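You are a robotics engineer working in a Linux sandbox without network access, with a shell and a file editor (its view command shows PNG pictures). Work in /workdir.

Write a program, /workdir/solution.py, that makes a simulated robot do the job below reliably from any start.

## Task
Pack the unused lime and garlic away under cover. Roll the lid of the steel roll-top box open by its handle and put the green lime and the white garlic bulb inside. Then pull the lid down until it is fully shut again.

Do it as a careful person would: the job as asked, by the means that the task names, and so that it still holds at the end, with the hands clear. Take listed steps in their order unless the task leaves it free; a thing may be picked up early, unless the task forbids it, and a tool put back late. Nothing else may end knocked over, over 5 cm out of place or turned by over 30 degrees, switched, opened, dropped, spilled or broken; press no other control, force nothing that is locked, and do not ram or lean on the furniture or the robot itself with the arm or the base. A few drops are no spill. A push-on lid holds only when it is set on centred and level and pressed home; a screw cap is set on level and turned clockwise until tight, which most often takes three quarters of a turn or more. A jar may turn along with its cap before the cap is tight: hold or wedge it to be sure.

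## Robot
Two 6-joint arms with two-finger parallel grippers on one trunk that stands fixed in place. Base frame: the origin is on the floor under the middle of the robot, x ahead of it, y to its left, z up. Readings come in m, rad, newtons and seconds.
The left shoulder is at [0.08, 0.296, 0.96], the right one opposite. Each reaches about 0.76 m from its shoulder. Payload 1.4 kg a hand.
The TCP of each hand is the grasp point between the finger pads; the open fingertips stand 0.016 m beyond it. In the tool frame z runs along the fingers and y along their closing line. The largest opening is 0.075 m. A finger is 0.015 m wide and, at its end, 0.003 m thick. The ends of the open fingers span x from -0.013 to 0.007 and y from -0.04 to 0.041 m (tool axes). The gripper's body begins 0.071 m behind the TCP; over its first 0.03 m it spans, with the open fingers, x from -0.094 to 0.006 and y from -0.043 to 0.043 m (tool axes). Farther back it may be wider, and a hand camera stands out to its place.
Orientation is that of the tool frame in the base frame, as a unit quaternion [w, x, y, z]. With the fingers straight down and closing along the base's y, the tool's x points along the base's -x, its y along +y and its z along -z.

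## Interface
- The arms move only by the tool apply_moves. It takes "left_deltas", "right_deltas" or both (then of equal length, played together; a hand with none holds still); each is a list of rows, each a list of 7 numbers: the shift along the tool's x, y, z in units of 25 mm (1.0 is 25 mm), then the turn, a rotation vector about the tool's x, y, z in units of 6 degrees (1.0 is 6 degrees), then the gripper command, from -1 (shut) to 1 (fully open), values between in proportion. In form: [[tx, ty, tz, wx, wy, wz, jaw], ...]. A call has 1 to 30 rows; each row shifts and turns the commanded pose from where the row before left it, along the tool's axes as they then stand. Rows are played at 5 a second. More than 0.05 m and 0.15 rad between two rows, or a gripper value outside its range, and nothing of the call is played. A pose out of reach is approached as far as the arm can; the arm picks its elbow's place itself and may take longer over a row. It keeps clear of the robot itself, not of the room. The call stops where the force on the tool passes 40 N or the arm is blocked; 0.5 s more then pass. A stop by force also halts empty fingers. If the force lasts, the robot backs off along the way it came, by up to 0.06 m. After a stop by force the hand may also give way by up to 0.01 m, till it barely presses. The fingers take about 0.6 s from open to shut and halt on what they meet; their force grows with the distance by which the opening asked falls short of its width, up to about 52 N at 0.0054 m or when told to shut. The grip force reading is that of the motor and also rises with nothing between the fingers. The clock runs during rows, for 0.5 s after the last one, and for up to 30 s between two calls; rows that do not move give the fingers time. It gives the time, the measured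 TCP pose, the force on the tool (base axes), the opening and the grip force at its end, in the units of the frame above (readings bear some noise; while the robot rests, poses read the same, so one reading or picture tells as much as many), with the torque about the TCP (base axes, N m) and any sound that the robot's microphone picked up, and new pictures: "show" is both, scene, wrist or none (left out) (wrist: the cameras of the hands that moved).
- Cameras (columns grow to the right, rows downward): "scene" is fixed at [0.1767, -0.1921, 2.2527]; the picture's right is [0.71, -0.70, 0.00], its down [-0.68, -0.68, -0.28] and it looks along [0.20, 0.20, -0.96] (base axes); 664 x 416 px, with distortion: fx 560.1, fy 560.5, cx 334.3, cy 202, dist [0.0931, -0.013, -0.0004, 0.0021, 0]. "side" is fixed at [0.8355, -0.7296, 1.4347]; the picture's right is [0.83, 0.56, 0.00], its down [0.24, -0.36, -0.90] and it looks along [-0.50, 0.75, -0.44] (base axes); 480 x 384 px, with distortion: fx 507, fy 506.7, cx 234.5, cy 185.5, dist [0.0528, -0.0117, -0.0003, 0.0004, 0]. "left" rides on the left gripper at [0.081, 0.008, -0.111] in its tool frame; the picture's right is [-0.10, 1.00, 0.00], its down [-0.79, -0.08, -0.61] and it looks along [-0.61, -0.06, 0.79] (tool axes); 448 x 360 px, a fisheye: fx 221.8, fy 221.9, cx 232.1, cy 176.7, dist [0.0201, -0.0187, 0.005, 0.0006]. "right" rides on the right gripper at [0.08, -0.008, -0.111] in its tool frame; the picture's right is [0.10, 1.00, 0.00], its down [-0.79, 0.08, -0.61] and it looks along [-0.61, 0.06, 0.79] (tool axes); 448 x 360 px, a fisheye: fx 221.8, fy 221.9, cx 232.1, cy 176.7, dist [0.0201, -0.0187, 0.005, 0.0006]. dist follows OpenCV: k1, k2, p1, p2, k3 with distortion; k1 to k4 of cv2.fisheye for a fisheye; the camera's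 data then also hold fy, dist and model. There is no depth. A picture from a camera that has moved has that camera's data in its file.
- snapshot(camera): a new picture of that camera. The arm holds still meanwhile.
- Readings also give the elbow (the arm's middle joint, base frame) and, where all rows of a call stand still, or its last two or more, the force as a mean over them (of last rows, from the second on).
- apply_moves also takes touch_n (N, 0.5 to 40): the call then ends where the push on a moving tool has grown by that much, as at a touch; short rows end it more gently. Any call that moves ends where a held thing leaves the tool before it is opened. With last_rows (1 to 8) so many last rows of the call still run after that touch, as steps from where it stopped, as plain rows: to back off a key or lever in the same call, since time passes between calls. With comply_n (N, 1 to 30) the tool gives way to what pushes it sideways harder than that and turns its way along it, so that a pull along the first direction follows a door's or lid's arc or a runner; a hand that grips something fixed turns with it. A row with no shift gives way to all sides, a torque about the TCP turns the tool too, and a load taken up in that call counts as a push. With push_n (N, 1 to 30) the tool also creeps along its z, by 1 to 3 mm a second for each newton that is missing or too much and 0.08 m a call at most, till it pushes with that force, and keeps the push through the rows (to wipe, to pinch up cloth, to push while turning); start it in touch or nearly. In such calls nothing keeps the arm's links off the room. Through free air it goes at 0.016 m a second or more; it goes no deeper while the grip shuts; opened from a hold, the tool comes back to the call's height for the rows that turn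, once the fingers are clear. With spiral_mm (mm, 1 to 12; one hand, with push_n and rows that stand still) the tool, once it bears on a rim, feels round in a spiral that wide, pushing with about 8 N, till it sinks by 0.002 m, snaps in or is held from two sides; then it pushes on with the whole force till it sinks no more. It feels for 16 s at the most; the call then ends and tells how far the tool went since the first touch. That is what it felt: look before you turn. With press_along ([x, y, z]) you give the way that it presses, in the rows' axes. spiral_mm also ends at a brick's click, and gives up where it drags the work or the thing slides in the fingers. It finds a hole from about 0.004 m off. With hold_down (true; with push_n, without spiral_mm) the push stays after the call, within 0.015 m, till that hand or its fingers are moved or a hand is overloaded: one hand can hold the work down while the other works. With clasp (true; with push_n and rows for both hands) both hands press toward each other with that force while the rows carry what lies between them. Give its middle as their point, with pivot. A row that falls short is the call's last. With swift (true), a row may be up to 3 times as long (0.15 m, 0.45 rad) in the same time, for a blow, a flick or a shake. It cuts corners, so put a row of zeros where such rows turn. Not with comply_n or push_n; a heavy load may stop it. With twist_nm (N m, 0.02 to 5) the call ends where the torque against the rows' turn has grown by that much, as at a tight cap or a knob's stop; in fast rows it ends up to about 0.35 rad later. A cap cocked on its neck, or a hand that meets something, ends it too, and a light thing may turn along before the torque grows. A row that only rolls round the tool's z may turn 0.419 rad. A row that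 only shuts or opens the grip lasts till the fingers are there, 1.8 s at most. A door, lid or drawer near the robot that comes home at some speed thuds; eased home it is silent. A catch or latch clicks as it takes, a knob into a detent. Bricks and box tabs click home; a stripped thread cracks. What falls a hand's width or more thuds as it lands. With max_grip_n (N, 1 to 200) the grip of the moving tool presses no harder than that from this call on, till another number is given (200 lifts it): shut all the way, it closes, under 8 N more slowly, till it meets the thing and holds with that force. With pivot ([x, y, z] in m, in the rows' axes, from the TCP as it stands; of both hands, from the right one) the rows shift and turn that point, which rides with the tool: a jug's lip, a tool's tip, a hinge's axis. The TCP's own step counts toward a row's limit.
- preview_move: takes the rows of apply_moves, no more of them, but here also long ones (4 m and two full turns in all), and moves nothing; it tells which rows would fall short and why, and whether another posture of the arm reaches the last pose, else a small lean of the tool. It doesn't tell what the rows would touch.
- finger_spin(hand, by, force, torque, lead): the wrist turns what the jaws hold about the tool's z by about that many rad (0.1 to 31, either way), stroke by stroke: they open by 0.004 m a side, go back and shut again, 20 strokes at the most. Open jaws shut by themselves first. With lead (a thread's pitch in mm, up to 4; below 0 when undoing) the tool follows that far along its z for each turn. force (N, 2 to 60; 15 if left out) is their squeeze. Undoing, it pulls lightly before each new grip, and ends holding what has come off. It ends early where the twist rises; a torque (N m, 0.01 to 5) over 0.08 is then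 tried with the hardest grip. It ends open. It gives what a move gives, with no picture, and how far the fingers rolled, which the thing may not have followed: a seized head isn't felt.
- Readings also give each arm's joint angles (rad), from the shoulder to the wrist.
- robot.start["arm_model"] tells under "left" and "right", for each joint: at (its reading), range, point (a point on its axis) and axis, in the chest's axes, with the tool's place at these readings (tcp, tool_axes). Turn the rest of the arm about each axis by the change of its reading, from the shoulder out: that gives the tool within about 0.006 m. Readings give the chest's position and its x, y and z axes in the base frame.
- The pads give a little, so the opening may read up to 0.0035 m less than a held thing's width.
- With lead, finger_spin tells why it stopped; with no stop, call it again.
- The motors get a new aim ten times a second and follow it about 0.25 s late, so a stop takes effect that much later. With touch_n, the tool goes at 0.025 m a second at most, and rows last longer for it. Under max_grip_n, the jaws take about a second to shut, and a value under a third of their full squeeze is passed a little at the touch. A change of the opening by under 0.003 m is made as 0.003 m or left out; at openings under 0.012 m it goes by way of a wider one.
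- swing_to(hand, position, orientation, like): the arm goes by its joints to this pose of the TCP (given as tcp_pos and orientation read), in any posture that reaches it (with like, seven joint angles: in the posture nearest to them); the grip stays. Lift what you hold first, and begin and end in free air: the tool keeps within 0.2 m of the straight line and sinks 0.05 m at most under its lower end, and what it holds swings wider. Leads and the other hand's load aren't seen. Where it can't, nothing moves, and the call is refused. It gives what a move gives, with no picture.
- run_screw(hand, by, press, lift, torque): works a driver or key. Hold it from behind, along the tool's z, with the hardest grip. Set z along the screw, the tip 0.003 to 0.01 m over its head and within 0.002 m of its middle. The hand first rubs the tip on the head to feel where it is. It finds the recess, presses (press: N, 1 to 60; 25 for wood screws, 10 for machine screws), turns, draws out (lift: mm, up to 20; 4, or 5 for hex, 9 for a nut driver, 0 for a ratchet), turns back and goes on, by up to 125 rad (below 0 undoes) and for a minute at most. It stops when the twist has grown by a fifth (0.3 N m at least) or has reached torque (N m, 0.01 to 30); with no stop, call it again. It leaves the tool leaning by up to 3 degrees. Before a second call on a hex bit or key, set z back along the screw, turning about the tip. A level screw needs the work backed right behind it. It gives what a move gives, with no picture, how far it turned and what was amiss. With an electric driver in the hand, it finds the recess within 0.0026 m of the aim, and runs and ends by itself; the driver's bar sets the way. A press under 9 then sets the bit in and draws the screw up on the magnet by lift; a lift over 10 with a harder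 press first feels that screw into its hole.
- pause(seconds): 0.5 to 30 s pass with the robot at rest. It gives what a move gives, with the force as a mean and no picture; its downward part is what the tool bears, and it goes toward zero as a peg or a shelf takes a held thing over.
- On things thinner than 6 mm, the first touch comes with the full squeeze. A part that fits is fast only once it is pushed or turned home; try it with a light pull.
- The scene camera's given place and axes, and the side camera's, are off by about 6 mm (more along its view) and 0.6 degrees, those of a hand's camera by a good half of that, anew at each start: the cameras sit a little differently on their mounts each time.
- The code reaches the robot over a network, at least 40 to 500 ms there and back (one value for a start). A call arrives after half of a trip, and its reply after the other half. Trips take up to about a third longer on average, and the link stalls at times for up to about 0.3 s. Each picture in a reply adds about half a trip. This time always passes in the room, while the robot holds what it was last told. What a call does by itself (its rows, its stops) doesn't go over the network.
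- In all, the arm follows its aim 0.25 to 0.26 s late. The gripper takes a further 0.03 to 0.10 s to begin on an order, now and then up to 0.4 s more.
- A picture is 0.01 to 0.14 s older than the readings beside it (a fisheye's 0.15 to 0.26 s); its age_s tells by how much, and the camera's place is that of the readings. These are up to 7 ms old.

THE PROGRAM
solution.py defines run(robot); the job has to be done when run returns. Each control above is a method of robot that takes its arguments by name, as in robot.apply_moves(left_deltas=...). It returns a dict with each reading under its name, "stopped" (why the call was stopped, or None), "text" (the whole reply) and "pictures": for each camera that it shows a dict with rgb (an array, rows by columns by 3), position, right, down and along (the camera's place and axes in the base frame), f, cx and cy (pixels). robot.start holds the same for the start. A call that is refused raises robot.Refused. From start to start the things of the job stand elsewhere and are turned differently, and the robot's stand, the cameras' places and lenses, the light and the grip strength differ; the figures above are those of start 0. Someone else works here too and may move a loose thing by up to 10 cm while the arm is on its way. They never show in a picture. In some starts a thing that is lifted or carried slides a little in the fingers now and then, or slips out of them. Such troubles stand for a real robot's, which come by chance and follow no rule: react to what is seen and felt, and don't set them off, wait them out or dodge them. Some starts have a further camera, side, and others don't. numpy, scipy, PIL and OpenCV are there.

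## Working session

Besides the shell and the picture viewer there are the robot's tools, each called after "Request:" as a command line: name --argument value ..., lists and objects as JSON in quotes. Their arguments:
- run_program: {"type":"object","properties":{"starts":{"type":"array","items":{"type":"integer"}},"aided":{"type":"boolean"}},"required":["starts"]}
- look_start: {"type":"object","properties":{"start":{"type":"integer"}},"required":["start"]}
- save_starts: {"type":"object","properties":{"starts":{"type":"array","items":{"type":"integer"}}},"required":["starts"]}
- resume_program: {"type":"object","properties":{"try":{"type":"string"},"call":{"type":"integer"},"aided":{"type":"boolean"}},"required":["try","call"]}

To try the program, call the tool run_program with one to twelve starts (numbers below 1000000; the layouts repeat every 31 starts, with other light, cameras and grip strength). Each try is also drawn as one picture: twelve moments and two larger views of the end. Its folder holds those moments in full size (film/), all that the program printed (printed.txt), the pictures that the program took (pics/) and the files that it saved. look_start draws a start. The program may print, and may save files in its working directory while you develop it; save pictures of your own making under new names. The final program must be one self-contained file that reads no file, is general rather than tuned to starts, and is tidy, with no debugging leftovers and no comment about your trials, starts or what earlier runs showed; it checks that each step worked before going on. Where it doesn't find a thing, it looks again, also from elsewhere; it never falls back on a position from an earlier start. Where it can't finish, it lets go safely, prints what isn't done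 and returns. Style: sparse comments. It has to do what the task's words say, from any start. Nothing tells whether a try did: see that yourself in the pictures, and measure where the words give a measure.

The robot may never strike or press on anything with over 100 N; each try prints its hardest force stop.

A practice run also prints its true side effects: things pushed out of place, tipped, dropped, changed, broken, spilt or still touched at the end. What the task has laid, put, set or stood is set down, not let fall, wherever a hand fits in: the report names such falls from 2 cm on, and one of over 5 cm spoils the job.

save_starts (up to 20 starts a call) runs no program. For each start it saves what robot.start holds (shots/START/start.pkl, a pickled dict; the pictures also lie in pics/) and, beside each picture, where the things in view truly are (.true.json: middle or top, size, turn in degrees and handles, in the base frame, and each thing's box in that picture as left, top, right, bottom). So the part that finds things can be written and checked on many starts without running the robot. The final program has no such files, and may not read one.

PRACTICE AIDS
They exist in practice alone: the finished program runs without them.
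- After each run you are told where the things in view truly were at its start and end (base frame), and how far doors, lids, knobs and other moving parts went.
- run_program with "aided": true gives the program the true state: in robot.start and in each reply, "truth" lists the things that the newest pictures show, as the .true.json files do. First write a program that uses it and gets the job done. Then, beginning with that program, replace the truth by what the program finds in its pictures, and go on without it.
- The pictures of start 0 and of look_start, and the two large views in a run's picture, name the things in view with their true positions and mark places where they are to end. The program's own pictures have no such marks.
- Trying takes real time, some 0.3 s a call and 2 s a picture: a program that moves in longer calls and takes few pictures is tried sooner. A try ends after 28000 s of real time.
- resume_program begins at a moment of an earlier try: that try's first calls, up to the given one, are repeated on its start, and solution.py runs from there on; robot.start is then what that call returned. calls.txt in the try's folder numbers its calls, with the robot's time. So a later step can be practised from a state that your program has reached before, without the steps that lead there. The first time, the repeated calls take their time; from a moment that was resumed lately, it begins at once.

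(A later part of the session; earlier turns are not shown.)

Request:
run_program --starts '[0,1,5,18,22,26,27,29]' --aided true

```text
start 0: the program ran to its end; ended at 234 s after 130 calls; force stops 0; side effects: none; picture: runs/009_start0/film.png
truly, at the start (base frame, m): steel roll-top box lid middle [0.54, 0.047, 1.026], turned to -0.0 degrees (shut 0.0, open 78.0); lime middle [0.424, 0.18, 0.933], turned -107.0 degrees; garlic bulb middle [0.393, -0.181, 0.936], turned -43.0 degrees; prep bowl middle [0.475, -0.32, 0.944], turned 90.0 degrees; chopping board leaf middle [0.468, -0.619, 0.919], turned to -0.0 degrees (shut 180.0, open 0.0); teaspoon middle [0.595, -0.3, 0.917], turned 94.0 degrees; top utensil unit drawer middle [0.591, -0.498, 0.779], slid to 0.0 (shut 0.0, open 0.47); left pantry cupboard door middle [0.395, 0.323, 0.51], turned to 0.0 degrees (shut 0.0, open 108.0); steel roll-top box middle [0.606, 0.047, 1.002], turned -90.0 degrees; second utensil unit drawer middle [0.591, -0.498, 0.635], slid to 0.0 (shut 0.0, open 0.47); kitchen roll middle [0.65, 0.42, 1.025], turned 90.0 degrees; folding chopping board middle [0.644, -0.617, 0.919], turned 90.0 degrees
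truly, at the end (base frame, m): steel roll-top box lid middle [0.546, 0.047, 1.026], turned to -0.0 degrees (shut 0.0, open 78.0); lime middle [0.581, 0.114, 0.943], turned -94.0 degrees; garlic bulb middle [0.563, -0.02, 0.946], turned -65.0 degrees; prep bowl middle [0.475, -0.32, 0.944], turned 90.0 degrees; chopping board leaf middle [0.468, -0.619, 0.919], turned to -0.0 degrees (shut 180.0, open 0.0); kitchen roll middle [0.65, 0.42, 1.025], turned 90.0 degrees; teaspoon middle [0.595, -0.3, 0.917], turned 94.0 degrees; top utensil unit drawer middle [0.591, -0.498, 0.779], slid to 0.0 (shut 0.0, open 0.47); folding chopping board middle [0.644, -0.617, 0.919], turned 90.0 degrees
truly, parts that move: steel roll-top box lid turns from 0 (shut) to 78 (open) degrees: -0 at the start, -0 to 63.4 on the way, -0 at the end; chopping board leaf turns from 180 (shut) to 0 (open) degrees: -0 at the start, -0 to -0 on the way, -0 at the end; top utensil unit drawer slides from 0 (shut) to 470 (open) mm: 0 at the start, 0 to 0 on the way, 0 at the end; left pantry cupboard door turns from 0 (shut) to 108 (open) degrees: 0 at the start, 0 to 0 on the way, 0 at the end; second utensil unit drawer slides from 0 (shut) to 470 (open) mm: 0 at the start, 0 to 0 on the way, 0 at the end; right pantry cupboard door turns from 0 (shut) to 108 (open) degrees: 0 at the start, 0 to 0 on the way, 0 at the end
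 find_box [665.5  37. ] yaw -1.3 dz 0 score 0.58 TRUE lid 63.4 piv [0.657, 0.044] yaw -1.7
[96 174s]   find lime scene reach 0.02 -> [588, 108, 943] yaw 89 score 0.94 TRUE [0.581, 0.114, 0.943] yaw -94.0 tilt 27
[98]   find_box [665.3  37.3] yaw -1.3 dz 0 score 0.48 TRUE lid 63.4 piv [0.657, 0.044] yaw -1.7
[100 184s]   settle True [569, 54, 1140] off [0, -2, -2] rot [ 0.1  0.1 -0.1] lag [-3, -1, 7]
[102 186s]   settle True [577, 54, 1135] off [2, 0, 3] rot [-0.3 -0.5  0. ] lag [-3, 1, 2]
[103 188s]   settle True [607, 54, 1117] off [-1, -2, 1] rot [-0.  0.  0.] lag [-3, -1, 3]
[104 191s]   grip w 0.0078 force 40.0 at [609, 52, 1120]
[104 191s]   take_handle left lid 62.1 err [11, -5, -12]
[105 193s]   roll to 56.1 f 2.0 -> 58.8 w 0.0080 F [5.3, -2.7, 2.3]
[106 195s]   roll to 52.8 f 2.9 -> 54.5 w 0.0083 F [6.5, -4.4, 4.8]
[107 197s]   roll to 48.5 f 3.2 -> 49.3 w 0.0083 F [3.1, -1.8, 3.2]
[108 198s]   roll to 43.3 f 3.1 -> 43.5 w 0.0078 F [-3.0, 2.9, -0.6]
[109 200s]   roll to 37.5 f 2.7 -> 38.6 w 0.0080 F [4.8, -2.9, 5.4]
[110 202s]   roll to 32.6 f 2.8 -> 32.7 w 0.0080 F [4.0, -3.6, 4.1]
[111 204s]   roll to 26.7 f 2.3 -> 26.0 w 0.0083 F [2.0, -3.0, 5.2]
[112 206s]   roll to 20.0 f 1.5 -> 18.7 w 0.0080 F [2.1, -3.5, 2.9]
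[113 207s]   roll to 12.7 f 0.3 -> 11.7 w 0.0078 F [1.9, -3.7, 1.5]
[114 209s]   roll to 7.8 f 0.0 -> 7.7 w 0.0078 F [1.6, -3.1, 1.0]
[115 210s]   roll to 5.1 f 0.0 -> 5.4 w 0.0078 F [0.8, -4.0, 2.0]
[116 212s]   roll to 2.9 f 0.0 -> 3.3 w 0.0078 F [2.1, -2.7, 1.3]
[117 213s]   roll to 0.8 f 0.0 -> 1.3 w 0.0078 F [1.7, -4.0, 1.4]
[118 214s]   roll to -1.2 f 0.0 -> -0.3 w 0.0078 F [0.4, -3.6, 1.1]
[119 216s]   roll to -2.8 f 0.0 -> -0.4 w 0.0078 F [1.7, -3.2, 2.7]
[120 217s]   roll to -2.9 f 0.7 -> -0.5 w 0.0078 F [0.2, -0.4, 4.1]
[121 218s]   roll to -3.0 f 1.4 -> -0.5 w 0.0078 F [-0.7, -1.9, 3.5]
[122 219s]   roll to -3.0 f 2.1 -> -0.6 w 0.0078 F [0.7, -2.9, 5.8]
[123 220s]   roll to -3.1 f 2.8 -> -0.7 w 0.0078 F [-0.7, -2.4, 5.7]
[127]   find_box [662.5  37. ] yaw -1.2 dz 0 score 0.59 TRUE lid -0.0 piv [0.657, 0.044] yaw -1.7
[128 226s]   locate left True n [141, 97, 84] err [11, -5, -12] rot [1.7 1.2 0.2]
[128]   lid_support wrist expected -0.7 (0.24) best 21.0 (0.30) TRUE lid -0.0 piv [0.657, 0.044] yaw -1.7
[130]   find_box [662.5  37. ] yaw -1.2 dz 0 score 0.59 TRUE lid -0.0 piv [0.657, 0.044] yaw -1.7
[130]   lid_support scene expected -0.7 (0.39) best 1.0 (0.45) TRUE lid -0.0 piv [0.657, 0.044] yaw -1.7
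END calls 130 time 233.9

start 1: the program ran to its end; ended at 246 s after 133 calls; force stops 0; side effects: none; picture: runs/009_start1/film.png
truly, at the start (base frame, m): steel roll-top box lid middle [0.565, -0.022, 1.026], turned to -0.0 degrees (shut 0.0, open 78.0); lime middle [0.507, 0.244, 0.933], turned -28.0 degrees; garlic bulb middle [0.393, -0.155, 0.936], turned 42.0 degrees; prep bowl middle [0.475, -0.32, 0.944], turned 90.0 degrees; teaspoon middle [0.595, -0.3, 0.917], turned 94.0 degrees; left pantry cupboard door middle [0.395, 0.323, 0.51], turned to 0.0 degrees (shut 0.0, open 108.0); top utensil unit drawer middle [0.591, -0.498, 0.779], slid to 0.0 (shut 0.0, open 0.47); chopping board leaf middle [0.468, -0.619, 0.919], turned to -0.0 degrees (shut 180.0, open 0.0); kitchen roll middle [0.65, 0.42, 1.025], turned 90.0 degrees; steel roll-top box middle [0.631, -0.022, 1.002], turned -90.0 degrees; right pantry cupboard door middle [0.395, -0.021, 0.51], turned to 0.0 degrees (shut 0.0, open 108.0)
truly, at the end (base frame, m): steel roll-top box lid middle [0.569, -0.021, 1.026], turned to -0.0 degrees (shut 0.0, open 78.0); lime middle [0.587, 0.046, 0.943], turned -15.0 degrees; bread bin top [0.644, -0.022, 0.92], turned -91.0 degrees; prep bowl middle [0.475, -0.32, 0.944], turned 90.0 degrees; chopping board leaf middle [0.468, -0.619, 0.919], turned to -0.0 degrees (shut 180.0, open 0.0); kitchen roll middle [0.65, 0.42, 1.025], turned 90.0 degrees; teaspoon middle [0.595, -0.3, 0.917], turned 94.0 degrees; folding chopping board middle [0.644, -0.617, 0.919], turned 90.0 degrees; top utensil unit drawer middle [0.591, -0.498, 0.779], slid to 0.0 (shut 0.0, open 0.47)
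truly, parts that move: steel roll-top box lid turns from 0 (shut) to 78 (open) degrees: -0 at the start, -0 to 63 on the way, -0 at the end; left pantry cupboard door turns from 0 (shut) to 108 (open) degrees: 0 at the start, 0 to 0 on the way, 0 at the end; top utensil unit drawer slides from 0 (shut) to 470 (open) mm: 0 at the start, 0 to 0 on the way, 0 at the end; chopping board leaf turns from 180 (shut) to 0 (open) degrees: -0 at the start, -0 to -0 on the way, -0 at the end; right pantry cupboard door turns from 0 (shut) to 108 (open) degrees: 0 at the start, 0 to 0 on the way, 0 at the end
-0.6 dz 0 score 0.52 TRUE lid 63.0 piv [0.679, -0.023] yaw -0.6
[99 183s]   find garlic scene reach 0.02 -> [607, -70, 942] yaw 20 score 0.63 TRUE [0.592, -0.088, 0.946] yaw 14.0 tilt 3
[101]   find_box [697.   -7.5] yaw -0.6 dz 0 score 0.50 TRUE lid 63.0 piv [0.679, -0.023] yaw -0.6
[103 194s]   settle True [602, -21, 1132] off [0, 1, 1] rot [ 0.1 -0.1  0.1] lag [-5, 1, 2]
[104 195s]   settle True [612, -22, 1129] off [-1, 0, 0] rot [ 0.  -0.   0.1] lag [-6, 1, 1]
[106 198s]   settle True [645, -22, 1119] off [2, 1, 1] rot [-0.  -0.3  0.1] lag [-3, 0, 9]
[107 202s]   grip w 0.0073 force 42.6 at [647, -22, 1117]
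[107 202s]   take_handle right lid 63.7 err [11, 20, 4]
[108 204s]   roll to 57.7 f 2.0 -> 58.3 w 0.0073 F [2.0, -0.9, 0.1]
[109 206s]   roll to 52.3 f 1.8 -> 53.6 w 0.0073 F [8.8, 4.4, 2.6]
[110 207s]   roll to 47.6 f 1.9 -> 48.3 w 0.0075 F [5.8, 2.3, 2.2]
[111 209s]   roll to 42.3 f 1.8 -> 42.8 w 0.0073 F [4.0, 3.3, 2.0]
[112 211s]   roll to 36.8 f 1.5 -> 37.5 w 0.0070 F [5.4, 3.9, 2.4]
[113 213s]   roll to 31.5 f 1.4 -> 32.8 w 0.0073 F [0.7, -1.1, -0.1]
[114 215s]   roll to 26.8 f 1.5 -> 26.0 w 0.0070 F [4.8, 4.1, 4.0]
[115 216s]   roll to 20.0 f 0.6 -> 18.8 w 0.0070 F [4.8, 3.4, 2.0]
[116 218s]   roll to 12.8 f 0.0 -> 11.9 w 0.0067 F [4.6, 5.0, 0.2]
[117 220s]   roll to 7.9 f 0.0 -> 7.8 w 0.0067 F [4.3, 3.9, 1.5]
[118 221s]   roll to 5.2 f 0.0 -> 4.9 w 0.0067 F [4.4, 4.0, 2.0]
[119 223s]   roll to 2.4 f 0.0 -> 2.6 w 0.0067 F [3.9, 3.5, 1.7]
[120 224s]   roll to 0.1 f 0.0 -> 0.4 w 0.0067 F [2.7, 2.6, 2.3]
      ## call 121 ['heard: thud']
[121 226s]   roll to -2.1 f 0.0 -> -1.1 w 0.0067 F [2.4, 2.9, 2.8]
[122 227s]   roll to -3.6 f 0.0 -> -1.1 w 0.0067 F [3.0, 3.0, 2.8]
[123 228s]   roll to -3.6 f 0.7 -> -1.2 w 0.0067 F [4.4, 4.2, 4.4]
[124 229s]   roll to -3.7 f 1.5 -> -1.2 w 0.0067 F [2.1, 2.8, 3.7]
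[125 231s]   roll to -3.7 f 2.2 -> -1.3 w 0.0067 F [2.5, 3.1, 6.4]
[126 232s]   roll to -3.8 f 2.9 -> -1.4 w 0.0067 F [2.3, 1.5, 5.1]
[130]   find_box [695.3  -7.2] yaw -0.6 dz 0 score 0.53 TRUE lid -0.0 piv [0.679, -0.023] yaw -0.6
[131 238s]   locate right True n [230, 164, 160] err [13, 20, 4] rot [-1.8  0.1  3.3]
[131]   lid_support wrist expected -1.4 (0.21) best 20.0 (0.27) TRUE lid -0.0 piv [0.679, -0.023] yaw -0.6
[133]   find_box [695.   -7.2] yaw -0.6 dz 0 score 0.53 TRUE lid -0.0 piv [0.679, -0.023] yaw -0.6
[133]   lid_support scene expected -1.4 (0.32) best 1.0 (0.35) TRUE lid -0.0 piv [0.679, -0.023] yaw -0.6
END calls 133 time 245.4

start 5: the program ran to its end; ended at 246 s after 137 calls; force stops 0; side effects: none; picture: runs/009_start5/film.png
truly, at the start (base frame, m): steel roll-top box lid middle [0.565, -0.17, 1.026], turned to -0.0 degrees (shut 0.0, open 78.0); lime middle [0.451, 0.022, 0.933], turned -122.0 degrees; garlic bulb middle [0.38, -0.217, 0.936], turned -47.0 degrees; prep bowl middle [0.475, -0.47, 0.944], turned 90.0 degrees; teaspoon middle [0.595, -0.45, 0.917], turned 94.0 degrees; kitchen roll middle [0.65, 0.27, 1.025], turned 90.0 degrees; left pantry cupboard door middle [0.395, 0.173, 0.51], turned to 0.0 degrees (shut 0.0, open 108.0); top utensil unit drawer middle [0.591, -0.648, 0.779], slid to 0.0 (shut 0.0, open 0.47); steel roll-top box middle [0.631, -0.17, 1.002], turned -90.0 degrees; chopping board leaf middle [0.468, -0.769, 0.919], turned to -0.0 degrees (shut 180.0, open 0.0); right pantry cupboard door middle [0.395, -0.171, 0.51], turned to 0.0 degrees (shut 0.0, open 108.0)
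truly, at the end (base frame, m): steel roll-top box lid middle [0.57, -0.17, 1.026], turned to -0.0 degrees (shut 0.0, open 78.0); lime middle [0.598, -0.093, 0.943], turned -167.0 degrees; garlic bulb middle [0.595, -0.25, 0.946], turned -62.0 degrees; prep bowl middle [0.475, -0.47, 0.944], turned 90.0 degrees; teaspoon middle [0.595, -0.45, 0.917], turned 94.0 degrees; chopping board leaf middle [0.468, -0.769, 0.919], turned to -0.0 degrees (shut 180.0, open 0.0); kitchen roll middle [0.65, 0.27, 1.025], turned 90.0 degrees
truly, parts that move: steel roll-top box lid turns from 0 (shut) to 78 (open) degrees: -0 at the start, -0 to 63.3 on the way, -0 at the end; left pantry cupboard door turns from 0 (shut) to 108 (open) degrees: 0 at the start, 0 to 0 on the way, 0 at the end; top utensil unit drawer slides from 0 (shut) to 470 (open) mm: 0 at the start, 0 to 0 on the way, 0 at the end; chopping board leaf turns from 180 (shut) to 0 (open) degrees: -0 at the start, -0 to -0 on the way, -0 at the end; right pantry cupboard door turns from 0 (shut) to 108 (open) degrees: 0 at the start, 0 to 0 on the way, 0 at the end
 [602, -94, 943] yaw 192 score 1.00 TRUE [0.599, -0.093, 0.943] yaw -167.0 tilt 0
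[103]   find_box [ 684.3 -174.5] yaw -2.2 dz 0 score 0.50 TRUE lid 63.2 piv [0.68, -0.172] yaw -1.1
[105 192s]   settle True [594, -186, 1145] off [0, 0, -1] rot [-0.2  0.2 -0.1] lag [-4, 0, 6]
[106 193s]   settle True [602, -186, 1139] off [0, 0, 1] rot [ 0.2 -0.5  0.1] lag [-4, -1, 7]
[108 196s]   settle True [630, -187, 1118] off [1, 1, 0] rot [-0.1 -0.1  0.2] lag [-3, 1, 2]
[109 200s]   grip w 0.0075 force 40.1 at [631, -186, 1118]
[109 200s]   take_handle right lid 63.1 err [-3, 1, -2]
[110 202s]   roll to 57.1 f 2.0 -> 59.6 w 0.0075 F [1.7, -0.1, 0.7]
[111 204s]   roll to 53.6 f 2.8 -> 55.2 w 0.0075 F [6.4, 1.3, 4.2]
[112 205s]   roll to 49.2 f 3.0 -> 49.3 w 0.0071 F [7.1, 2.5, 4.1]
[113 207s]   roll to 43.3 f 2.6 -> 43.5 w 0.0071 F [6.6, 2.0, 3.7]
[114 209s]   roll to 37.5 f 2.2 -> 39.0 w 0.0073 F [5.8, 1.7, 2.8]
[115 211s]   roll to 33.0 f 2.4 -> 33.1 w 0.0073 F [6.5, 2.0, 4.5]
[116 213s]   roll to 27.1 f 2.0 -> 25.9 w 0.0071 F [4.0, 1.5, 2.1]
[117 214s]   roll to 19.9 f 0.9 -> 18.5 w 0.0071 F [4.5, 3.1, 1.3]
[118 216s]   roll to 12.5 f 0.0 -> 12.5 w 0.0070 F [-0.4, -2.2, 0.5]
[119 218s]   roll to 8.3 f 0.0 -> 9.1 w 0.0070 F [5.0, 1.1, 0.1]
[120 220s]   roll to 6.0 f 0.0 -> 6.7 w 0.0068 F [4.4, 1.7, 0.1]
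[121 221s]   roll to 4.2 f 0.0 -> 5.1 w 0.0068 F [4.8, 1.6, 0.8]
[122 222s]   roll to 2.6 f 0.0 -> 3.6 w 0.0068 F [3.9, 1.6, 1.3]
[123 224s]   roll to 1.1 f 0.0 -> 2.4 w 0.0068 F [3.1, 1.6, 0.6]
[124 225s]   roll to -0.1 f 0.2 -> 1.6 w 0.0068 F [2.8, 0.8, 0.5]
[125 226s]   roll to -0.9 f 0.5 -> 1.0 w 0.0068 F [2.2, 1.0, 0.2]
[126 227s]   roll to -1.5 f 0.9 -> 0.0 w 0.0070 F [2.2, -0.3, 2.4]
[127 229s]   roll to -2.5 f 1.2 -> -0.5 w 0.0070 F [3.5, 0.4, 0.8]
[128 230s]   roll to -3.0 f 1.7 -> -1.2 w 0.0070 F [2.2, -1.4, 1.4]
[129 231s]   roll to -3.7 f 2.1 -> -1.3 w 0.0070 F [2.8, -0.4, 4.0]
[130 232s]   roll to -3.8 f 2.8 -> -1.3 w 0.0070 F [1.6, -1.0, 4.1]
[134]   find_box [ 682.8 -173.7] yaw -1.9 dz 0 score 0.50 TRUE lid -0.0 piv [0.68, -0.172] yaw -1.1
[135 239s]   locate right True n [183, 145, 144] err [3, 2, -1] rot [ 4.3  0.5 -3.4]
[135]   lid_support wrist expected -1.3 (0.24) best 0.0 (0.26) TRUE lid -0.0 piv [0.68, -0.172] yaw -1.1
[137]   find_box [ 682.8 -174. ] yaw -1.9 dz 0 score 0.50 TRUE lid -0.0 piv [0.68, -0.172] yaw -1.1
[137]   lid_support scene expected -1.3 (0.41) best -1.3 (0.41) TRUE lid -0.0 piv [0.68, -0.172] yaw -1.1
END calls 137 time 245.3

start 18: the program ran to its end; ended at 264 s after 140 calls; force stops 0; side effects: none; picture: runs/009_start18/film.png
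truly, at the start (base frame, m): steel roll-top box lid middle [0.565, -0.033, 1.026], turned to -0.0 degrees (shut 0.0, open 78.0); lime middle [0.432, 0.178, 0.933], turned 89.0 degrees; garlic bulb middle [0.425, -0.242, 0.936], turned 7.0 degrees; prep bowl middle [0.475, -0.37, 0.944], turned 90.0 degrees; teaspoon middle [0.595, -0.35, 0.917], turned 94.0 degrees; left pantry cupboard door middle [0.395, 0.273, 0.51], turned to 0.0 degrees (shut 0.0, open 108.0); kitchen roll middle [0.65, 0.37, 1.025], turned 90.0 degrees; right pantry cupboard door middle [0.395, -0.071, 0.51], turned to 0.0 degrees (shut 0.0, open 108.0); steel roll-top box middle [0.631, -0.033, 1.002], turned -90.0 degrees; top utensil unit drawer middle [0.591, -0.548, 0.779], slid to 0.0 (shut 0.0, open 0.47)
truly, at the end (base frame, m): steel roll-top box lid middle [0.571, -0.032, 1.026], turned to -0.0 degrees (shut 0.0, open 78.0); lime middle [0.588, 0.044, 0.943], turned 29.0 degrees; garlic bulb middle [0.596, -0.105, 0.946], turned 29.0 degrees; prep bowl middle [0.475, -0.37, 0.944], turned 90.0 degrees; chopping board leaf middle [0.468, -0.669, 0.919], turned to -0.0 degrees (shut 180.0, open 0.0); teaspoon middle [0.595, -0.35, 0.917], turned 94.0 degrees; kitchen roll middle [0.65, 0.37, 1.025], turned 90.0 degrees; top utensil unit drawer middle [0.591, -0.548, 0.779], slid to 0.0 (shut 0.0, open 0.47)
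truly, parts that move: steel roll-top box lid turns from 0 (shut) to 78 (open) degrees: -0 at the start, -0 to 63.3 on the way, -0 at the end; left pantry cupboard door turns from 0 (shut) to 108 (open) degrees: 0 at the start, 0 to 0 on the way, 0 at the end; right pantry cupboard door turns from 0 (shut) to 108 (open) degrees: 0 at the start, 0 to 0 on the way, 0 at the end; top utensil unit drawer slides from 0 (shut) to 470 (open) mm: 0 at the start, 0 to 0 on the way, 0 at the end; chopping board leaf turns from 180 (shut) to 0 (open) degrees: -0 at the start, -0 to -0 on the way, -0 at the end
44, 0.943] yaw 29.0 tilt 0
[108]   find_box [681.  -47.2] yaw -1.5 dz 0 score 0.38 TRUE lid 63.2 piv [0.682, -0.034] yaw -1.1
[108 203s]   find lime scene reach 0.02 -> [586, 33, 943] yaw 203 score 0.98 TRUE [0.588, 0.044, 0.943] yaw 29.0 tilt 0
[111]   find_box [681. -47.] yaw -1.5 dz 0 score 0.33 TRUE lid 63.2 piv [0.682, -0.034] yaw -1.1
[112 214s]   settle True [585, -59, 1134] off [-4, 0, -1] rot [-0.   0.4 -0.3] lag [-4, 0, -1]
[113 215s]   settle True [594, -60, 1130] off [0, 0, 1] rot [ 0.2 -0.3 -0. ] lag [-3, 0, 1]
[114 217s]   settle True [627, -61, 1118] off [1, 1, 2] rot [ 0.5 -0.5  0.4] lag [-3, 1, 3]
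[115 220s]   grip w 0.0071 force 49.7 at [629, -59, 1118]
[115 220s]   take_handle right lid 63.3 err [-10, -12, 2]
[116 222s]   roll to 57.3 f 2.0 -> 58.9 w 0.0071 F [8.3, 4.3, 3.6]
[117 224s]   roll to 52.9 f 2.3 -> 55.0 w 0.0071 F [5.7, 2.7, 1.4]
[118 226s]   roll to 49.0 f 2.8 -> 49.9 w 0.0073 F [5.3, 2.7, 3.5]
[119 228s]   roll to 43.9 f 2.8 -> 44.3 w 0.0071 F [5.1, 3.4, 4.6]
[120 230s]   roll to 38.3 f 2.5 -> 38.5 w 0.0070 F [2.8, 2.1, 1.9]
[121 231s]   roll to 32.5 f 2.1 -> 32.5 w 0.0070 F [-4.1, -5.2, 0.9]
[122 233s]   roll to 26.5 f 1.6 -> 26.0 w 0.0070 F [4.8, 4.5, 3.5]
[123 235s]   roll to 20.0 f 0.9 -> 18.5 w 0.0069 F [-3.1, -2.7, -0.3]
[124 237s]   roll to 12.5 f 0.0 -> 11.0 w 0.0067 F [3.0, 4.7, 1.0]
[125 239s]   roll to 7.4 f 0.0 -> 6.5 w 0.0066 F [3.0, 4.4, 0.8]
[126 241s]   roll to 4.0 f 0.0 -> 3.2 w 0.0064 F [3.3, 2.9, 0.7]
[127 242s]   roll to 0.7 f 0.0 -> 0.3 w 0.0066 F [3.0, 3.5, 0.6]
      ## call 128 ['heard: thud']
[128 244s]   roll to -2.2 f 0.0 -> -1.3 w 0.0064 F [3.5, 2.3, 2.5]
[129 245s]   roll to -3.8 f 0.0 -> -1.3 w 0.0064 F [2.5, 4.2, 3.9]
[130 246s]   roll to -3.8 f 0.7 -> -1.4 w 0.0064 F [3.4, 3.1, 4.3]
[131 247s]   roll to -3.9 f 1.5 -> -1.5 w 0.0064 F [2.3, 3.1, 5.1]
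[132 249s]   roll to -4.0 f 2.1 -> -1.6 w 0.0064 F [1.6, 1.8, 4.0]
[133 250s]   roll to -4.1 f 2.9 -> -1.6 w 0.0064 F [-0.4, -0.8, 4.6]
[137]   find_box [678.  -46.2] yaw -1.2 dz 0 score 0.47 TRUE lid -0.0 piv [0.682, -0.034] yaw -1.1
[138 256s]   locate right True n [212, 178, 175] err [-9, -12, -1] rot [0.  0.5 0.7]
[138]   lid_support wrist expected -1.6 (0.19) best 20.0 (0.22) TRUE lid -0.0 piv [0.682, -0.034] yaw -1.1
[140]   find_box [678.  -46.2] yaw -1.3 dz 0 score 0.47 TRUE lid -0.0 piv [0.682, -0.034] yaw -1.1
[140]   lid_support scene expected -1.6 (0.34) best 3.0 (0.42) TRUE lid -0.0 piv [0.682, -0.034] yaw -1.1
END calls 140 time 263.8

start 22: the program ran to its end; ended at 256 s after 130 calls; force stops 0; side effects: none; picture: runs/009_start22/film.png
truly, at the start (base frame, m): steel roll-top box lid middle [0.515, -0.055, 1.026], turned to -0.0 degrees (shut 0.0, open 78.0); lime middle [0.433, 0.205, 0.933], turned -153.0 degrees; garlic bulb middle [0.398, -0.113, 0.936], turned 177.0 degrees; prep bowl middle [0.425, -0.37, 0.944], turned 90.0 degrees; chopping board leaf middle [0.418, -0.669, 0.919], turned to -0.0 degrees (shut 180.0, open 0.0); kitchen roll middle [0.6, 0.37, 1.025], turned 90.0 degrees; teaspoon middle [0.545, -0.35, 0.917], turned 94.0 degrees; top utensil unit drawer middle [0.541, -0.548, 0.779], slid to 0.0 (shut 0.0, open 0.47); folding chopping board middle [0.594, -0.667, 0.919], turned 90.0 degrees
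truly, at the end (base frame, m): steel roll-top box lid middle [0.518, -0.054, 1.026], turned to -0.0 degrees (shut 0.0, open 78.0); lime middle [0.536, 0.014, 0.943], turned -145.0 degrees; bread bin top [0.594, -0.055, 0.92], turned -91.0 degrees; garlic bulb middle [0.55, -0.122, 0.946], turned 150.0 degrees; prep bowl middle [0.425, -0.37, 0.944], turned 90.0 degrees; chopping board leaf middle [0.418, -0.669, 0.919], turned to -0.0 degrees (shut 180.0, open 0.0); teaspoon middle [0.545, -0.35, 0.917], turned 94.0 degrees; kitchen roll middle [0.6, 0.37, 1.025], turned 90.0 degrees; top utensil unit drawer middle [0.541, -0.548, 0.779], slid to 0.0 (shut 0.0, open 0.47); folding chopping board middle [0.594, -0.667, 0.919], turned 90.0 degrees
truly, parts that move: steel roll-top box lid turns from 0 (shut) to 78 (open) degrees: -0 at the start, -0 to 63.3 on the way, -0 at the end; chopping board leaf turns from 180 (shut) to 0 (open) degrees: -0 at the start, -0 to -0 on the way, -0 at the end; top utensil unit drawer slides from 0 (shut) to 470 (open) mm: 0 at the start, 0 to 0 on the way, 0 at the end; right pantry cupboard door turns from 0 (shut) to 108 (open) degrees: 0 at the start, 0 to 0 on the way, 0 at the end; left pantry cupboard door turns from 0 (shut) to 108 (open) degrees: 0 at the start, 0 to 0 on the way, 0 at the end
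   find_box [623.  -54.5] yaw -0.4 dz 0 score 0.52 TRUE lid 63.1 piv [0.629, -0.056] yaw -0.6
[96 190s]   find lime scene reach 0.02 -> [528, 16, 943] yaw 209 score 1.00 TRUE [0.536, 0.014, 0.943] yaw -145.0 tilt 12
[98]   find_box [623.  -54.2] yaw -0.5 dz 0 score 0.47 TRUE lid 63.1 piv [0.629, -0.056] yaw -0.6
[100 201s]   settle True [533, -68, 1144] off [1, 0, -3] rot [-0.1  0.3  0.2] lag [-3, 0, 4]
[101 202s]   settle True [541, -69, 1139] off [0, -1, -2] rot [-0.2  0.5  0.1] lag [-4, -1, 2]
[102 204s]   settle True [570, -69, 1119] off [-1, 0, 1] rot [-0.2  0.  -0.2] lag [-5, -1, 3]
[103 208s]   grip w 0.0064 force 46.9 at [571, -68, 1120]
[103 208s]   take_handle right lid 63.3 err [-15, -2, 2]
[104 210s]   roll to 57.3 f 2.0 -> 59.8 w 0.0067 F [6.1, 3.6, 3.1]
[105 212s]   roll to 53.8 f 2.7 -> 55.4 w 0.0067 F [4.9, 2.3, 2.6]
[106 214s]   roll to 49.4 f 3.0 -> 49.6 w 0.0064 F [3.8, 1.8, 2.8]
[107 216s]   roll to 43.6 f 2.6 -> 43.4 w 0.0064 F [6.5, 5.8, 5.8]
[108 217s]   roll to 37.4 f 2.0 -> 38.4 w 0.0061 F [5.7, 4.2, 4.0]
[109 219s]   roll to 32.4 f 2.0 -> 33.0 w 0.0064 F [4.3, 3.4, 3.2]
[110 221s]   roll to 27.0 f 1.8 -> 26.2 w 0.0064 F [3.1, 3.8, 2.9]
[111 223s]   roll to 20.2 f 0.9 -> 19.5 w 0.0061 F [2.9, 3.5, 1.3]
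[112 226s]   roll to 13.5 f 0.1 -> 12.5 w 0.0061 F [3.6, 3.4, -0.1]
[113 228s]   roll to 8.4 f 0.0 -> 8.1 w 0.0058 F [3.5, 4.0, 1.4]
[114 229s]   roll to 5.4 f 0.0 -> 5.3 w 0.0058 F [4.3, 3.2, -0.1]
[115 231s]   roll to 2.8 f 0.0 -> 3.3 w 0.0058 F [3.1, 2.9, 0.1]
[116 232s]   roll to 0.8 f 0.0 -> 1.6 w 0.0058 F [1.4, 1.6, -0.1]
[117 234s]   roll to -0.9 f 0.0 -> 0.6 w 0.0058 F [2.1, 1.8, 1.0]
[118 235s]   roll to -1.9 f 0.3 -> -0.3 w 0.0058 F [1.9, 1.8, 0.7]
[119 236s]   roll to -2.8 f 0.5 -> -1.0 w 0.0058 F [1.8, 1.0, 1.0]
[120 238s]   roll to -3.5 f 0.9 -> -1.2 w 0.0058 F [1.3, 1.3, 3.8]
[121 239s]   roll to -3.7 f 1.6 -> -1.2 w 0.0058 F [1.2, 1.7, 3.8]
[122 240s]   roll to -3.7 f 2.3 -> -1.3 w 0.0058 F [0.7, 0.6, 4.9]
[126]   find_box [621.2 -53.7] yaw -0.4 dz 0 score 0.53 TRUE lid -0.0 piv [0.629, -0.056] yaw -0.6
[127 247s]   locate right True n [176, 151, 146] err [-17, -3, -2] rot [-0.5  1.3  0.5]
[127]   lid_support wrist expected -1.3 (0.20) best -1.3 (0.20) TRUE lid -0.0 piv [0.629, -0.056] yaw -0.6
[130]   find_box [621. -54.] yaw -0.4 dz 0 score 0.53 TRUE lid -0.0 piv [0.629, -0.056] yaw -0.6
[130]   lid_support scene expected -1.3 (0.31) best 1.0 (0.32) TRUE lid -0.0 piv [0.629, -0.056] yaw -0.6
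END calls 130 time 255.7

start 26: the program ran to its end; ended at 241 s after 136 calls; force stops 0; side effects: none; picture: runs/009_start26/film.png
truly, at the start (base frame, m): steel roll-top box lid middle [0.565, -0.076, 1.026], turned to -0.0 degrees (shut 0.0, open 78.0); lime middle [0.512, 0.18, 0.933], turned 64.0 degrees; garlic bulb middle [0.417, -0.143, 0.936], turned 43.0 degrees; prep bowl middle [0.475, -0.37, 0.944], turned 90.0 degrees; teaspoon middle [0.595, -0.35, 0.917], turned 94.0 degrees; left pantry cupboard door middle [0.395, 0.273, 0.51], turned to 0.0 degrees (shut 0.0, open 108.0); kitchen roll middle [0.65, 0.37, 1.025], turned 90.0 degrees; steel roll-top box middle [0.631, -0.076, 1.002], turned -90.0 degrees; right pantry cupboard door middle [0.395, -0.071, 0.51], turned to 0.0 degrees (shut 0.0, open 108.0); top utensil unit drawer middle [0.591, -0.548, 0.779], slid to 0.0 (shut 0.0, open 0.47)
truly, at the end (base frame, m): steel roll-top box lid middle [0.569, -0.075, 1.026], turned to -0.0 degrees (shut 0.0, open 78.0); lime middle [0.581, -0.006, 0.943], turned 100.0 degrees; bread bin top [0.645, -0.076, 0.92], turned -91.0 degrees; garlic bulb middle [0.59, -0.144, 0.946], turned 17.0 degrees; prep bowl middle [0.475, -0.37, 0.944], turned 90.0 degrees; chopping board leaf middle [0.468, -0.669, 0.919], turned to -0.0 degrees (shut 180.0, open 0.0); teaspoon middle [0.595, -0.35, 0.917], turned 94.0 degrees; kitchen roll middle [0.65, 0.37, 1.025], turned 90.0 degrees; top utensil unit drawer middle [0.591, -0.548, 0.779], slid to 0.0 (shut 0.0, open 0.47)
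truly, parts that move: steel roll-top box lid turns from 0 (shut) to 78 (open) degrees: -0 at the start, -0 to 63 on the way, -0 at the end; left pantry cupboard door turns from 0 (shut) to 108 (open) degrees: 0 at the start, 0 to 0 on the way, 0 at the end; right pantry cupboard door turns from 0 (shut) to 108 (open) degrees: 0 at the start, 0 to 0 on the way, 0 at the end; top utensil unit drawer slides from 0 (shut) to 470 (open) mm: 0 at the start, 0 to 0 on the way, 0 at the end; chopping board leaf turns from 180 (shut) to 0 (open) degrees: -0 at the start, -0 to -0 on the way, -0 at the end
yaw 0.1 dz 0 score 0.52 TRUE lid 63.0 piv [0.68, -0.076] yaw -0.6
[101 180s]   find lime scene reach 0.02 -> [580, -8, 943] yaw -89 score 1.00 TRUE [0.581, -0.006, 0.943] yaw 100.0 tilt 0
[103]   find_box [681.  -79.5] yaw 0.1 dz 0 score 0.46 TRUE lid 63.0 piv [0.68, -0.076] yaw -0.6
[106 192s]   settle True [584, -95, 1140] off [2, 1, -4] rot [0.  0.5 0. ] lag [-1, 0, -2]
[108 194s]   settle True [592, -95, 1135] off [0, 0, 0] rot [-0.  -0.4 -0.1] lag [-3, 0, 4]
[109 195s]   settle True [623, -95, 1117] off [0, 0, 0] rot [ 0.3  0.  -0.3] lag [-3, -1, 4]
[110 199s]   grip w 0.0074 force 46.7 at [627, -93, 1119]
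[110 199s]   take_handle right lid 62.7 err [0, -9, -8]
[111 201s]   roll to 56.7 f 2.0 -> 59.4 w 0.0074 F [10.0, 6.0, 4.4]
[112 202s]   roll to 53.4 f 2.9 -> 54.5 w 0.0077 F [0.9, -0.7, 0.2]
[113 204s]   roll to 48.5 f 2.9 -> 48.3 w 0.0074 F [1.2, 0.4, 0.1]
[114 206s]   roll to 42.3 f 2.3 -> 42.2 w 0.0070 F [0.6, -0.6, 0.7]
[115 208s]   roll to 36.2 f 1.8 -> 36.8 w 0.0074 F [6.2, 4.6, 3.6]
[116 209s]   roll to 30.8 f 1.6 -> 31.0 w 0.0074 F [5.2, 3.9, 3.8]
[117 211s]   roll to 25.0 f 1.2 -> 25.0 w 0.0074 F [3.6, 3.5, 3.0]
[118 213s]   roll to 19.0 f 0.7 -> 18.8 w 0.0070 F [4.9, 5.2, 2.1]
[119 215s]   roll to 12.8 f 0.0 -> 12.4 w 0.0070 F [5.2, 4.0, 0.6]
[120 216s]   roll to 8.3 f 0.0 -> 7.9 w 0.0070 F [3.2, 4.8, 0.9]
[121 218s]   roll to 5.3 f 0.0 -> 5.0 w 0.0067 F [5.2, 4.0, 0.4]
[122 219s]   roll to 2.5 f 0.0 -> 2.4 w 0.0067 F [4.6, 4.4, -0.2]
[123 220s]   roll to -0.1 f 0.0 -> 0.8 w 0.0067 F [4.3, 3.8, -0.5]
[124 222s]   roll to -1.7 f 0.0 -> -0.2 w 0.0067 F [3.9, 3.2, 0.9]
      ## call 125 ['heard: thud']
[125 223s]   roll to -2.7 f 0.3 -> -1.3 w 0.0067 F [1.2, 1.4, -0.3]
[126 224s]   roll to -3.8 f 0.4 -> -1.4 w 0.0067 F [2.8, 3.7, 3.2]
[127 225s]   roll to -3.9 f 1.2 -> -1.5 w 0.0067 F [4.0, 3.9, 3.3]
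[128 226s]   roll to -4.0 f 1.9 -> -1.5 w 0.0067 F [2.1, -0.3, 2.9]
[129 228s]   roll to -4.0 f 2.6 -> -1.6 w 0.0067 F [0.5, 0.2, 2.9]
[133]   find_box [679.  -78.5] yaw -0.1 dz 0 score 0.55 TRUE lid -0.0 piv [0.68, -0.076] yaw -0.6
[134 233s]   locate right True n [207, 130, 124] err [4, -7, -8] rot [-1.2  1.7  0. ]
[134]   lid_support wrist expected -1.6 (0.24) best 1.0 (0.29) TRUE lid -0.0 piv [0.68, -0.076] yaw -0.6
[136]   find_box [678.8 -78.5] yaw -0.2 dz 0 score 0.55 TRUE lid -0.0 piv [0.68, -0.076] yaw -0.6
[136]   lid_support scene expected -1.6 (0.07) best 75.0 (0.22) TRUE lid -0.0 piv [0.68, -0.076] yaw -0.6
END calls 136 time 240.4

start 27: the program ran to its end; ended at 298 s after 141 calls; force stops 0; side effects: none; picture: runs/009_start27/film.png
truly, at the start (base frame, m): steel roll-top box lid middle [0.665, -0.077, 1.026], turned to -0.0 degrees (shut 0.0, open 78.0); lime middle [0.527, 0.095, 0.933], turned 39.0 degrees; garlic bulb middle [0.524, -0.166, 0.936], turned -58.0 degrees; prep bowl middle [0.575, -0.37, 0.944], turned 90.0 degrees; teaspoon middle [0.695, -0.35, 0.917], turned 94.0 degrees; kitchen roll middle [0.75, 0.37, 1.025], turned 90.0 degrees; left pantry cupboard door middle [0.495, 0.273, 0.51], turned to 0.0 degrees (shut 0.0, open 108.0); top utensil unit drawer middle [0.691, -0.548, 0.779], slid to 0.0 (shut 0.0, open 0.47); chopping board leaf middle [0.568, -0.669, 0.919], turned to -0.0 degrees (shut 180.0, open 0.0); steel roll-top box middle [0.731, -0.077, 1.002], turned -90.0 degrees
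truly, at the end (base frame, m): steel roll-top box lid middle [0.668, -0.076, 1.026], turned to -0.0 degrees (shut 0.0, open 78.0); lime middle [0.677, -0.049, 0.943], turned 10.0 degrees; garlic bulb middle [0.701, -0.148, 0.946], turned -74.0 degrees; prep bowl middle [0.575, -0.37, 0.944], turned 90.0 degrees; chopping board leaf middle [0.568, -0.669, 0.919], turned to -0.0 degrees (shut 180.0, open 0.0)
truly, parts that move: steel roll-top box lid turns from 0 (shut) to 78 (open) degrees: -0 at the start, -0 to 64.5 on the way, -0 at the end; left pantry cupboard door turns from 0 (shut) to 108 (open) degrees: 0 at the start, 0 to 0 on the way, 0 at the end; top utensil unit drawer slides from 0 (shut) to 470 (open) mm: 0 at the start, 0 to 0 on the way, 0 at the end; chopping board leaf turns from 180 (shut) to 0 (open) degrees: -0 at the start, -0 to -0 on the way, -0 at the end; right pantry cupboard door turns from 0 (shut) to 108 (open) degrees: 0 at the start, 0 to 0 on the way, 0 at the end
11 score 0.79 TRUE [0.677, -0.049, 0.943] yaw 10.0 tilt 0
[105]   find_box [789.5 -71.2] yaw -1.0 dz 0 score 0.49 TRUE lid 63.3 piv [0.778, -0.077] yaw -0.6
[105 218s]   find lime scene reach 0.02 -> [688, -41, 943] yaw 189 score 0.98 TRUE [0.677, -0.049, 0.943] yaw 10.0 tilt 0
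[109]   find_box [789.  -71.2] yaw -0.9 dz 0 score 0.46 TRUE lid 63.3 piv [0.778, -0.077] yaw -0.6
[111 239s]   settle True [701, -85, 1110] off [0, 0, 1] rot [ 0.3  0.  -0. ] lag [-3, 0, 7]
[112 240s]   settle True [711, -85, 1112] off [0, 0, -2] rot [-0.1  0.1  0.2] lag [-3, 0, 5]
[115 245s]   settle True [745, -86, 1121] off [-1, 1, 4] rot [ 0.2 -0.7  0.3] lag [-3, 5, 18]
[116 248s]   grip w 0.0069 force 46.1 at [745, -86, 1124]
[116 248s]   take_handle right lid 65.8 err [2, 9, 5]
[117 251s]   roll to 59.8 f 2.0 -> 61.1 w 0.0070 F [2.1, -1.2, -0.4]
[118 253s]   roll to 55.1 f 2.1 -> 56.3 w 0.0070 F [7.0, 1.7, 2.1]
[119 255s]   roll to 50.3 f 2.2 -> 51.4 w 0.0069 F [3.4, -0.2, 0.3]
[120 257s]   roll to 45.4 f 2.3 -> 46.4 w 0.0070 F [6.4, 1.9, 1.7]
[121 259s]   roll to 40.4 f 2.3 -> 40.8 w 0.0070 F [5.8, 1.9, 3.1]
[122 261s]   roll to 34.8 f 2.0 -> 34.4 w 0.0067 F [0.9, -0.2, 0.2]
[123 264s]   roll to 28.4 f 1.3 -> 29.9 w 0.0067 F [2.2, -0.3, 0.0]
[124 266s]   roll to 23.9 f 1.5 -> 24.9 w 0.0069 F [3.9, 1.7, 0.9]
[125 268s]   roll to 18.9 f 1.5 -> 18.7 w 0.0067 F [-0.4, -1.3, -0.4]
[126 269s]   roll to 12.7 f 0.9 -> 9.8 w 0.0064 F [5.7, 3.3, 1.8]
[127 271s]   roll to 6.5 f 0.0 -> 5.7 w 0.0064 F [4.7, 2.2, 1.0]
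[128 273s]   roll to 3.2 f 0.0 -> 2.8 w 0.0064 F [4.2, 3.2, 0.9]
[129 275s]   roll to 0.3 f 0.0 -> -0.3 w 0.0064 F [5.0, 3.1, 0.6]
[130 276s]   roll to -2.8 f 0.0 -> -1.2 w 0.0064 F [4.3, 2.5, 1.0]
[131 278s]   roll to -3.7 f 0.3 -> -1.3 w 0.0062 F [0.1, -0.6, 1.1]
[132 280s]   roll to -3.8 f 1.0 -> -1.4 w 0.0062 F [0.4, -0.4, 0.8]
[133 281s]   roll to -3.9 f 1.7 -> -1.4 w 0.0062 F [0.8, 0.4, 3.3]
[134 283s]   roll to -3.9 f 2.5 -> -1.6 w 0.0062 F [-0.5, -2.4, 3.0]
[138]   find_box [787. -71.] yaw -1.0 dz 0 score 0.57 TRUE lid -0.0 piv [0.778, -0.077] yaw -0.6
[139 290s]   locate right True n [214, 162, 139] err [7, 9, 3] rot [ 0.6 -1.  -0.2]
[139]   lid_support wrist expected -1.6 (0.24) best 21.0 (0.33) TRUE lid -0.0 piv [0.778, -0.077] yaw -0.6
[141]   find_box [787.3 -71. ] yaw -0.9 dz 0 score 0.58 TRUE lid -0.0 piv [0.778, -0.077] yaw -0.6
[141]   lid_support scene expected -1.6 (0.42) best -1.6 (0.42) TRUE lid -0.0 piv [0.778, -0.077] yaw -0.6
END calls 141 time 297.6

start 29: the program ran to its end; ended at 268 s after 141 calls; force stops 0; side effects: none; picture: runs/009_start29/film.png
truly, at the start (base frame, m): steel roll-top box lid middle [0.515, 0.024, 1.026], turned to -0.0 degrees (shut 0.0, open 78.0); lime middle [0.396, 0.09, 0.933], turned 47.0 degrees; garlic bulb middle [0.463, -0.234, 0.936], turned -59.0 degrees; prep bowl middle [0.425, -0.37, 0.944], turned 90.0 degrees; kitchen roll middle [0.6, 0.37, 1.025], turned 90.0 degrees; chopping board leaf middle [0.418, -0.669, 0.919], turned to -0.0 degrees (shut 180.0, open 0.0); teaspoon middle [0.545, -0.35, 0.917], turned 94.0 degrees; top utensil unit drawer middle [0.541, -0.548, 0.779], slid to 0.0 (shut 0.0, open 0.47); steel roll-top box middle [0.581, 0.024, 1.002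], turned -90.0 degrees; folding chopping board middle [0.594, -0.667, 0.919], turned 90.0 degrees
truly, at the end (base frame, m): steel roll-top box lid middle [0.522, 0.023, 1.026], turned to -0.0 degrees (shut 0.0, open 78.0); lime middle [0.544, 0.099, 0.943], turned -6.0 degrees; garlic bulb middle [0.553, -0.049, 0.946], turned -51.0 degrees; prep bowl middle [0.425, -0.37, 0.944], turned 90.0 degrees; chopping board leaf middle [0.418, -0.669, 0.919], turned to -0.0 degrees (shut 180.0, open 0.0); teaspoon middle [0.545, -0.35, 0.917], turned 94.0 degrees; kitchen roll middle [0.6, 0.37, 1.025], turned 90.0 degrees; top utensil unit drawer middle [0.541, -0.548, 0.779], slid to 0.0 (shut 0.0, open 0.47); folding chopping board middle [0.594, -0.667, 0.919], turned 90.0 degrees
truly, parts that move: steel roll-top box lid turns from 0 (shut) to 78 (open) degrees: -0 at the start, -0 to 63.6 on the way, -0 at the end; chopping board leaf turns from 180 (shut) to 0 (open) degrees: -0 at the start, -0 to -0 on the way, -0 at the end; top utensil unit drawer slides from 0 (shut) to 470 (open) mm: 0 at the start, 0 to 0 on the way, 0 at the end; right pantry cupboard door turns from 0 (shut) to 108 (open) degrees: 0 at the start, 0 to 0 on the way, 0 at the end; salt mill head turns from 0 (shut) to 360 (open) degrees: 0 at the start, 0 to 0 on the way, 0 at the end
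piv [0.632, 0.02] yaw -1.7
[104 200s]   find garlic scene reach 0.02 -> [548, -48, 942] yaw -23 score 0.28 TRUE [0.553, -0.049, 0.946] yaw -51.0 tilt 3
[106]   find_box [632.8  19.3] yaw -1.5 dz 0 score 0.49 TRUE lid 63.6 piv [0.632, 0.02] yaw -1.7
[109 212s]   settle True [543, 37, 1142] off [1, -1, -4] rot [ 0.2  0.3 -0.1] lag [1, -1, -2]
[111 214s]   settle True [552, 36, 1137] off [0, 0, 0] rot [ 0.   0.2 -0.1] lag [-1, 1, 3]
[112 216s]   settle True [582, 36, 1119] off [-1, 0, 2] rot [ 0.1 -0.3  0.3] lag [-1, 1, 4]
[113 219s]   grip w 0.0065 force 49.2 at [584, 34, 1121]
[113 219s]   take_handle left lid 64.2 err [4, 14, -11]
[114 222s]   roll to 58.2 f 2.0 -> 60.4 w 0.0066 F [3.9, -1.4, 0.6]
[115 223s]   roll to 54.4 f 2.6 -> 56.2 w 0.0067 F [6.4, -4.7, 2.9]
[116 225s]   roll to 50.2 f 3.0 -> 50.0 w 0.0065 F [1.6, -1.7, 0.3]
[117 227s]   roll to 44.0 f 2.4 -> 44.2 w 0.0063 F [5.4, -4.6, 3.1]
[118 229s]   roll to 38.2 f 2.0 -> 38.7 w 0.0063 F [6.4, -5.9, 3.0]
[119 231s]   roll to 32.7 f 1.8 -> 32.8 w 0.0064 F [5.8, -5.0, 2.1]
[120 233s]   roll to 26.8 f 1.3 -> 26.1 w 0.0064 F [4.6, -4.4, -0.2]
[121 235s]   roll to 20.1 f 0.5 -> 19.8 w 0.0063 F [5.9, -5.2, 0.8]
[122 236s]   roll to 13.8 f 0.0 -> 13.4 w 0.0060 F [5.1, -4.2, -1.2]
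[123 239s]   roll to 8.9 f 0.0 -> 8.8 w 0.0060 F [4.9, -5.3, 0.1]
[124 240s]   roll to 5.9 f 0.0 -> 6.3 w 0.0060 F [5.1, -6.0, 0.1]
[125 242s]   roll to 3.8 f 0.0 -> 4.3 w 0.0060 F [5.1, -4.1, 0.6]
[126 243s]   roll to 1.8 f 0.0 -> 2.7 w 0.0060 F [4.6, -4.5, -0.3]
[127 244s]   roll to 0.2 f 0.0 -> 1.8 w 0.0060 F [4.7, -3.5, -0.5]
[128 246s]   roll to -0.7 f 0.3 -> 1.0 w 0.0060 F [4.8, -4.1, 0.9]
[129 247s]   roll to -1.5 f 0.6 -> 0.4 w 0.0060 F [5.2, -3.8, 0.3]
[130 248s]   roll to -2.1 f 1.1 -> -0.4 w 0.0060 F [5.1, -3.1, 0.1]
[131 250s]   roll to -2.9 f 1.4 -> -1.0 w 0.0060 F [3.9, -2.4, -0.4]
[132 251s]   roll to -3.5 f 1.9 -> -1.7 w 0.0060 F [4.8, -2.9, 2.7]
[133 252s]   roll to -4.2 f 2.3 -> -1.7 w 0.0060 F [4.0, -3.3, 4.5]
[137]   find_box [630.3  19.3] yaw -1.6 dz 0 score 0.57 TRUE lid -0.0 piv [0.632, 0.02] yaw -1.7
[138 259s]   locate left True n [129, 98, 92] err [12, 13, -7] rot [2.5 4.9 0.6]
[138]   lid_support wrist expected -1.7 (0.18) best 1.0 (0.34) TRUE lid -0.0 piv [0.632, 0.02] yaw -1.7
[141]   find_box [630.3  19.3] yaw -1.7 dz 0 score 0.57 TRUE lid -0.0 piv [0.632, 0.02] yaw -1.7
[141]   lid_support scene expected -1.7 (0.41) best 2.0 (0.54) TRUE lid -0.0 piv [0.632, 0.02] yaw -1.7
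END calls 141 time 267.5
```

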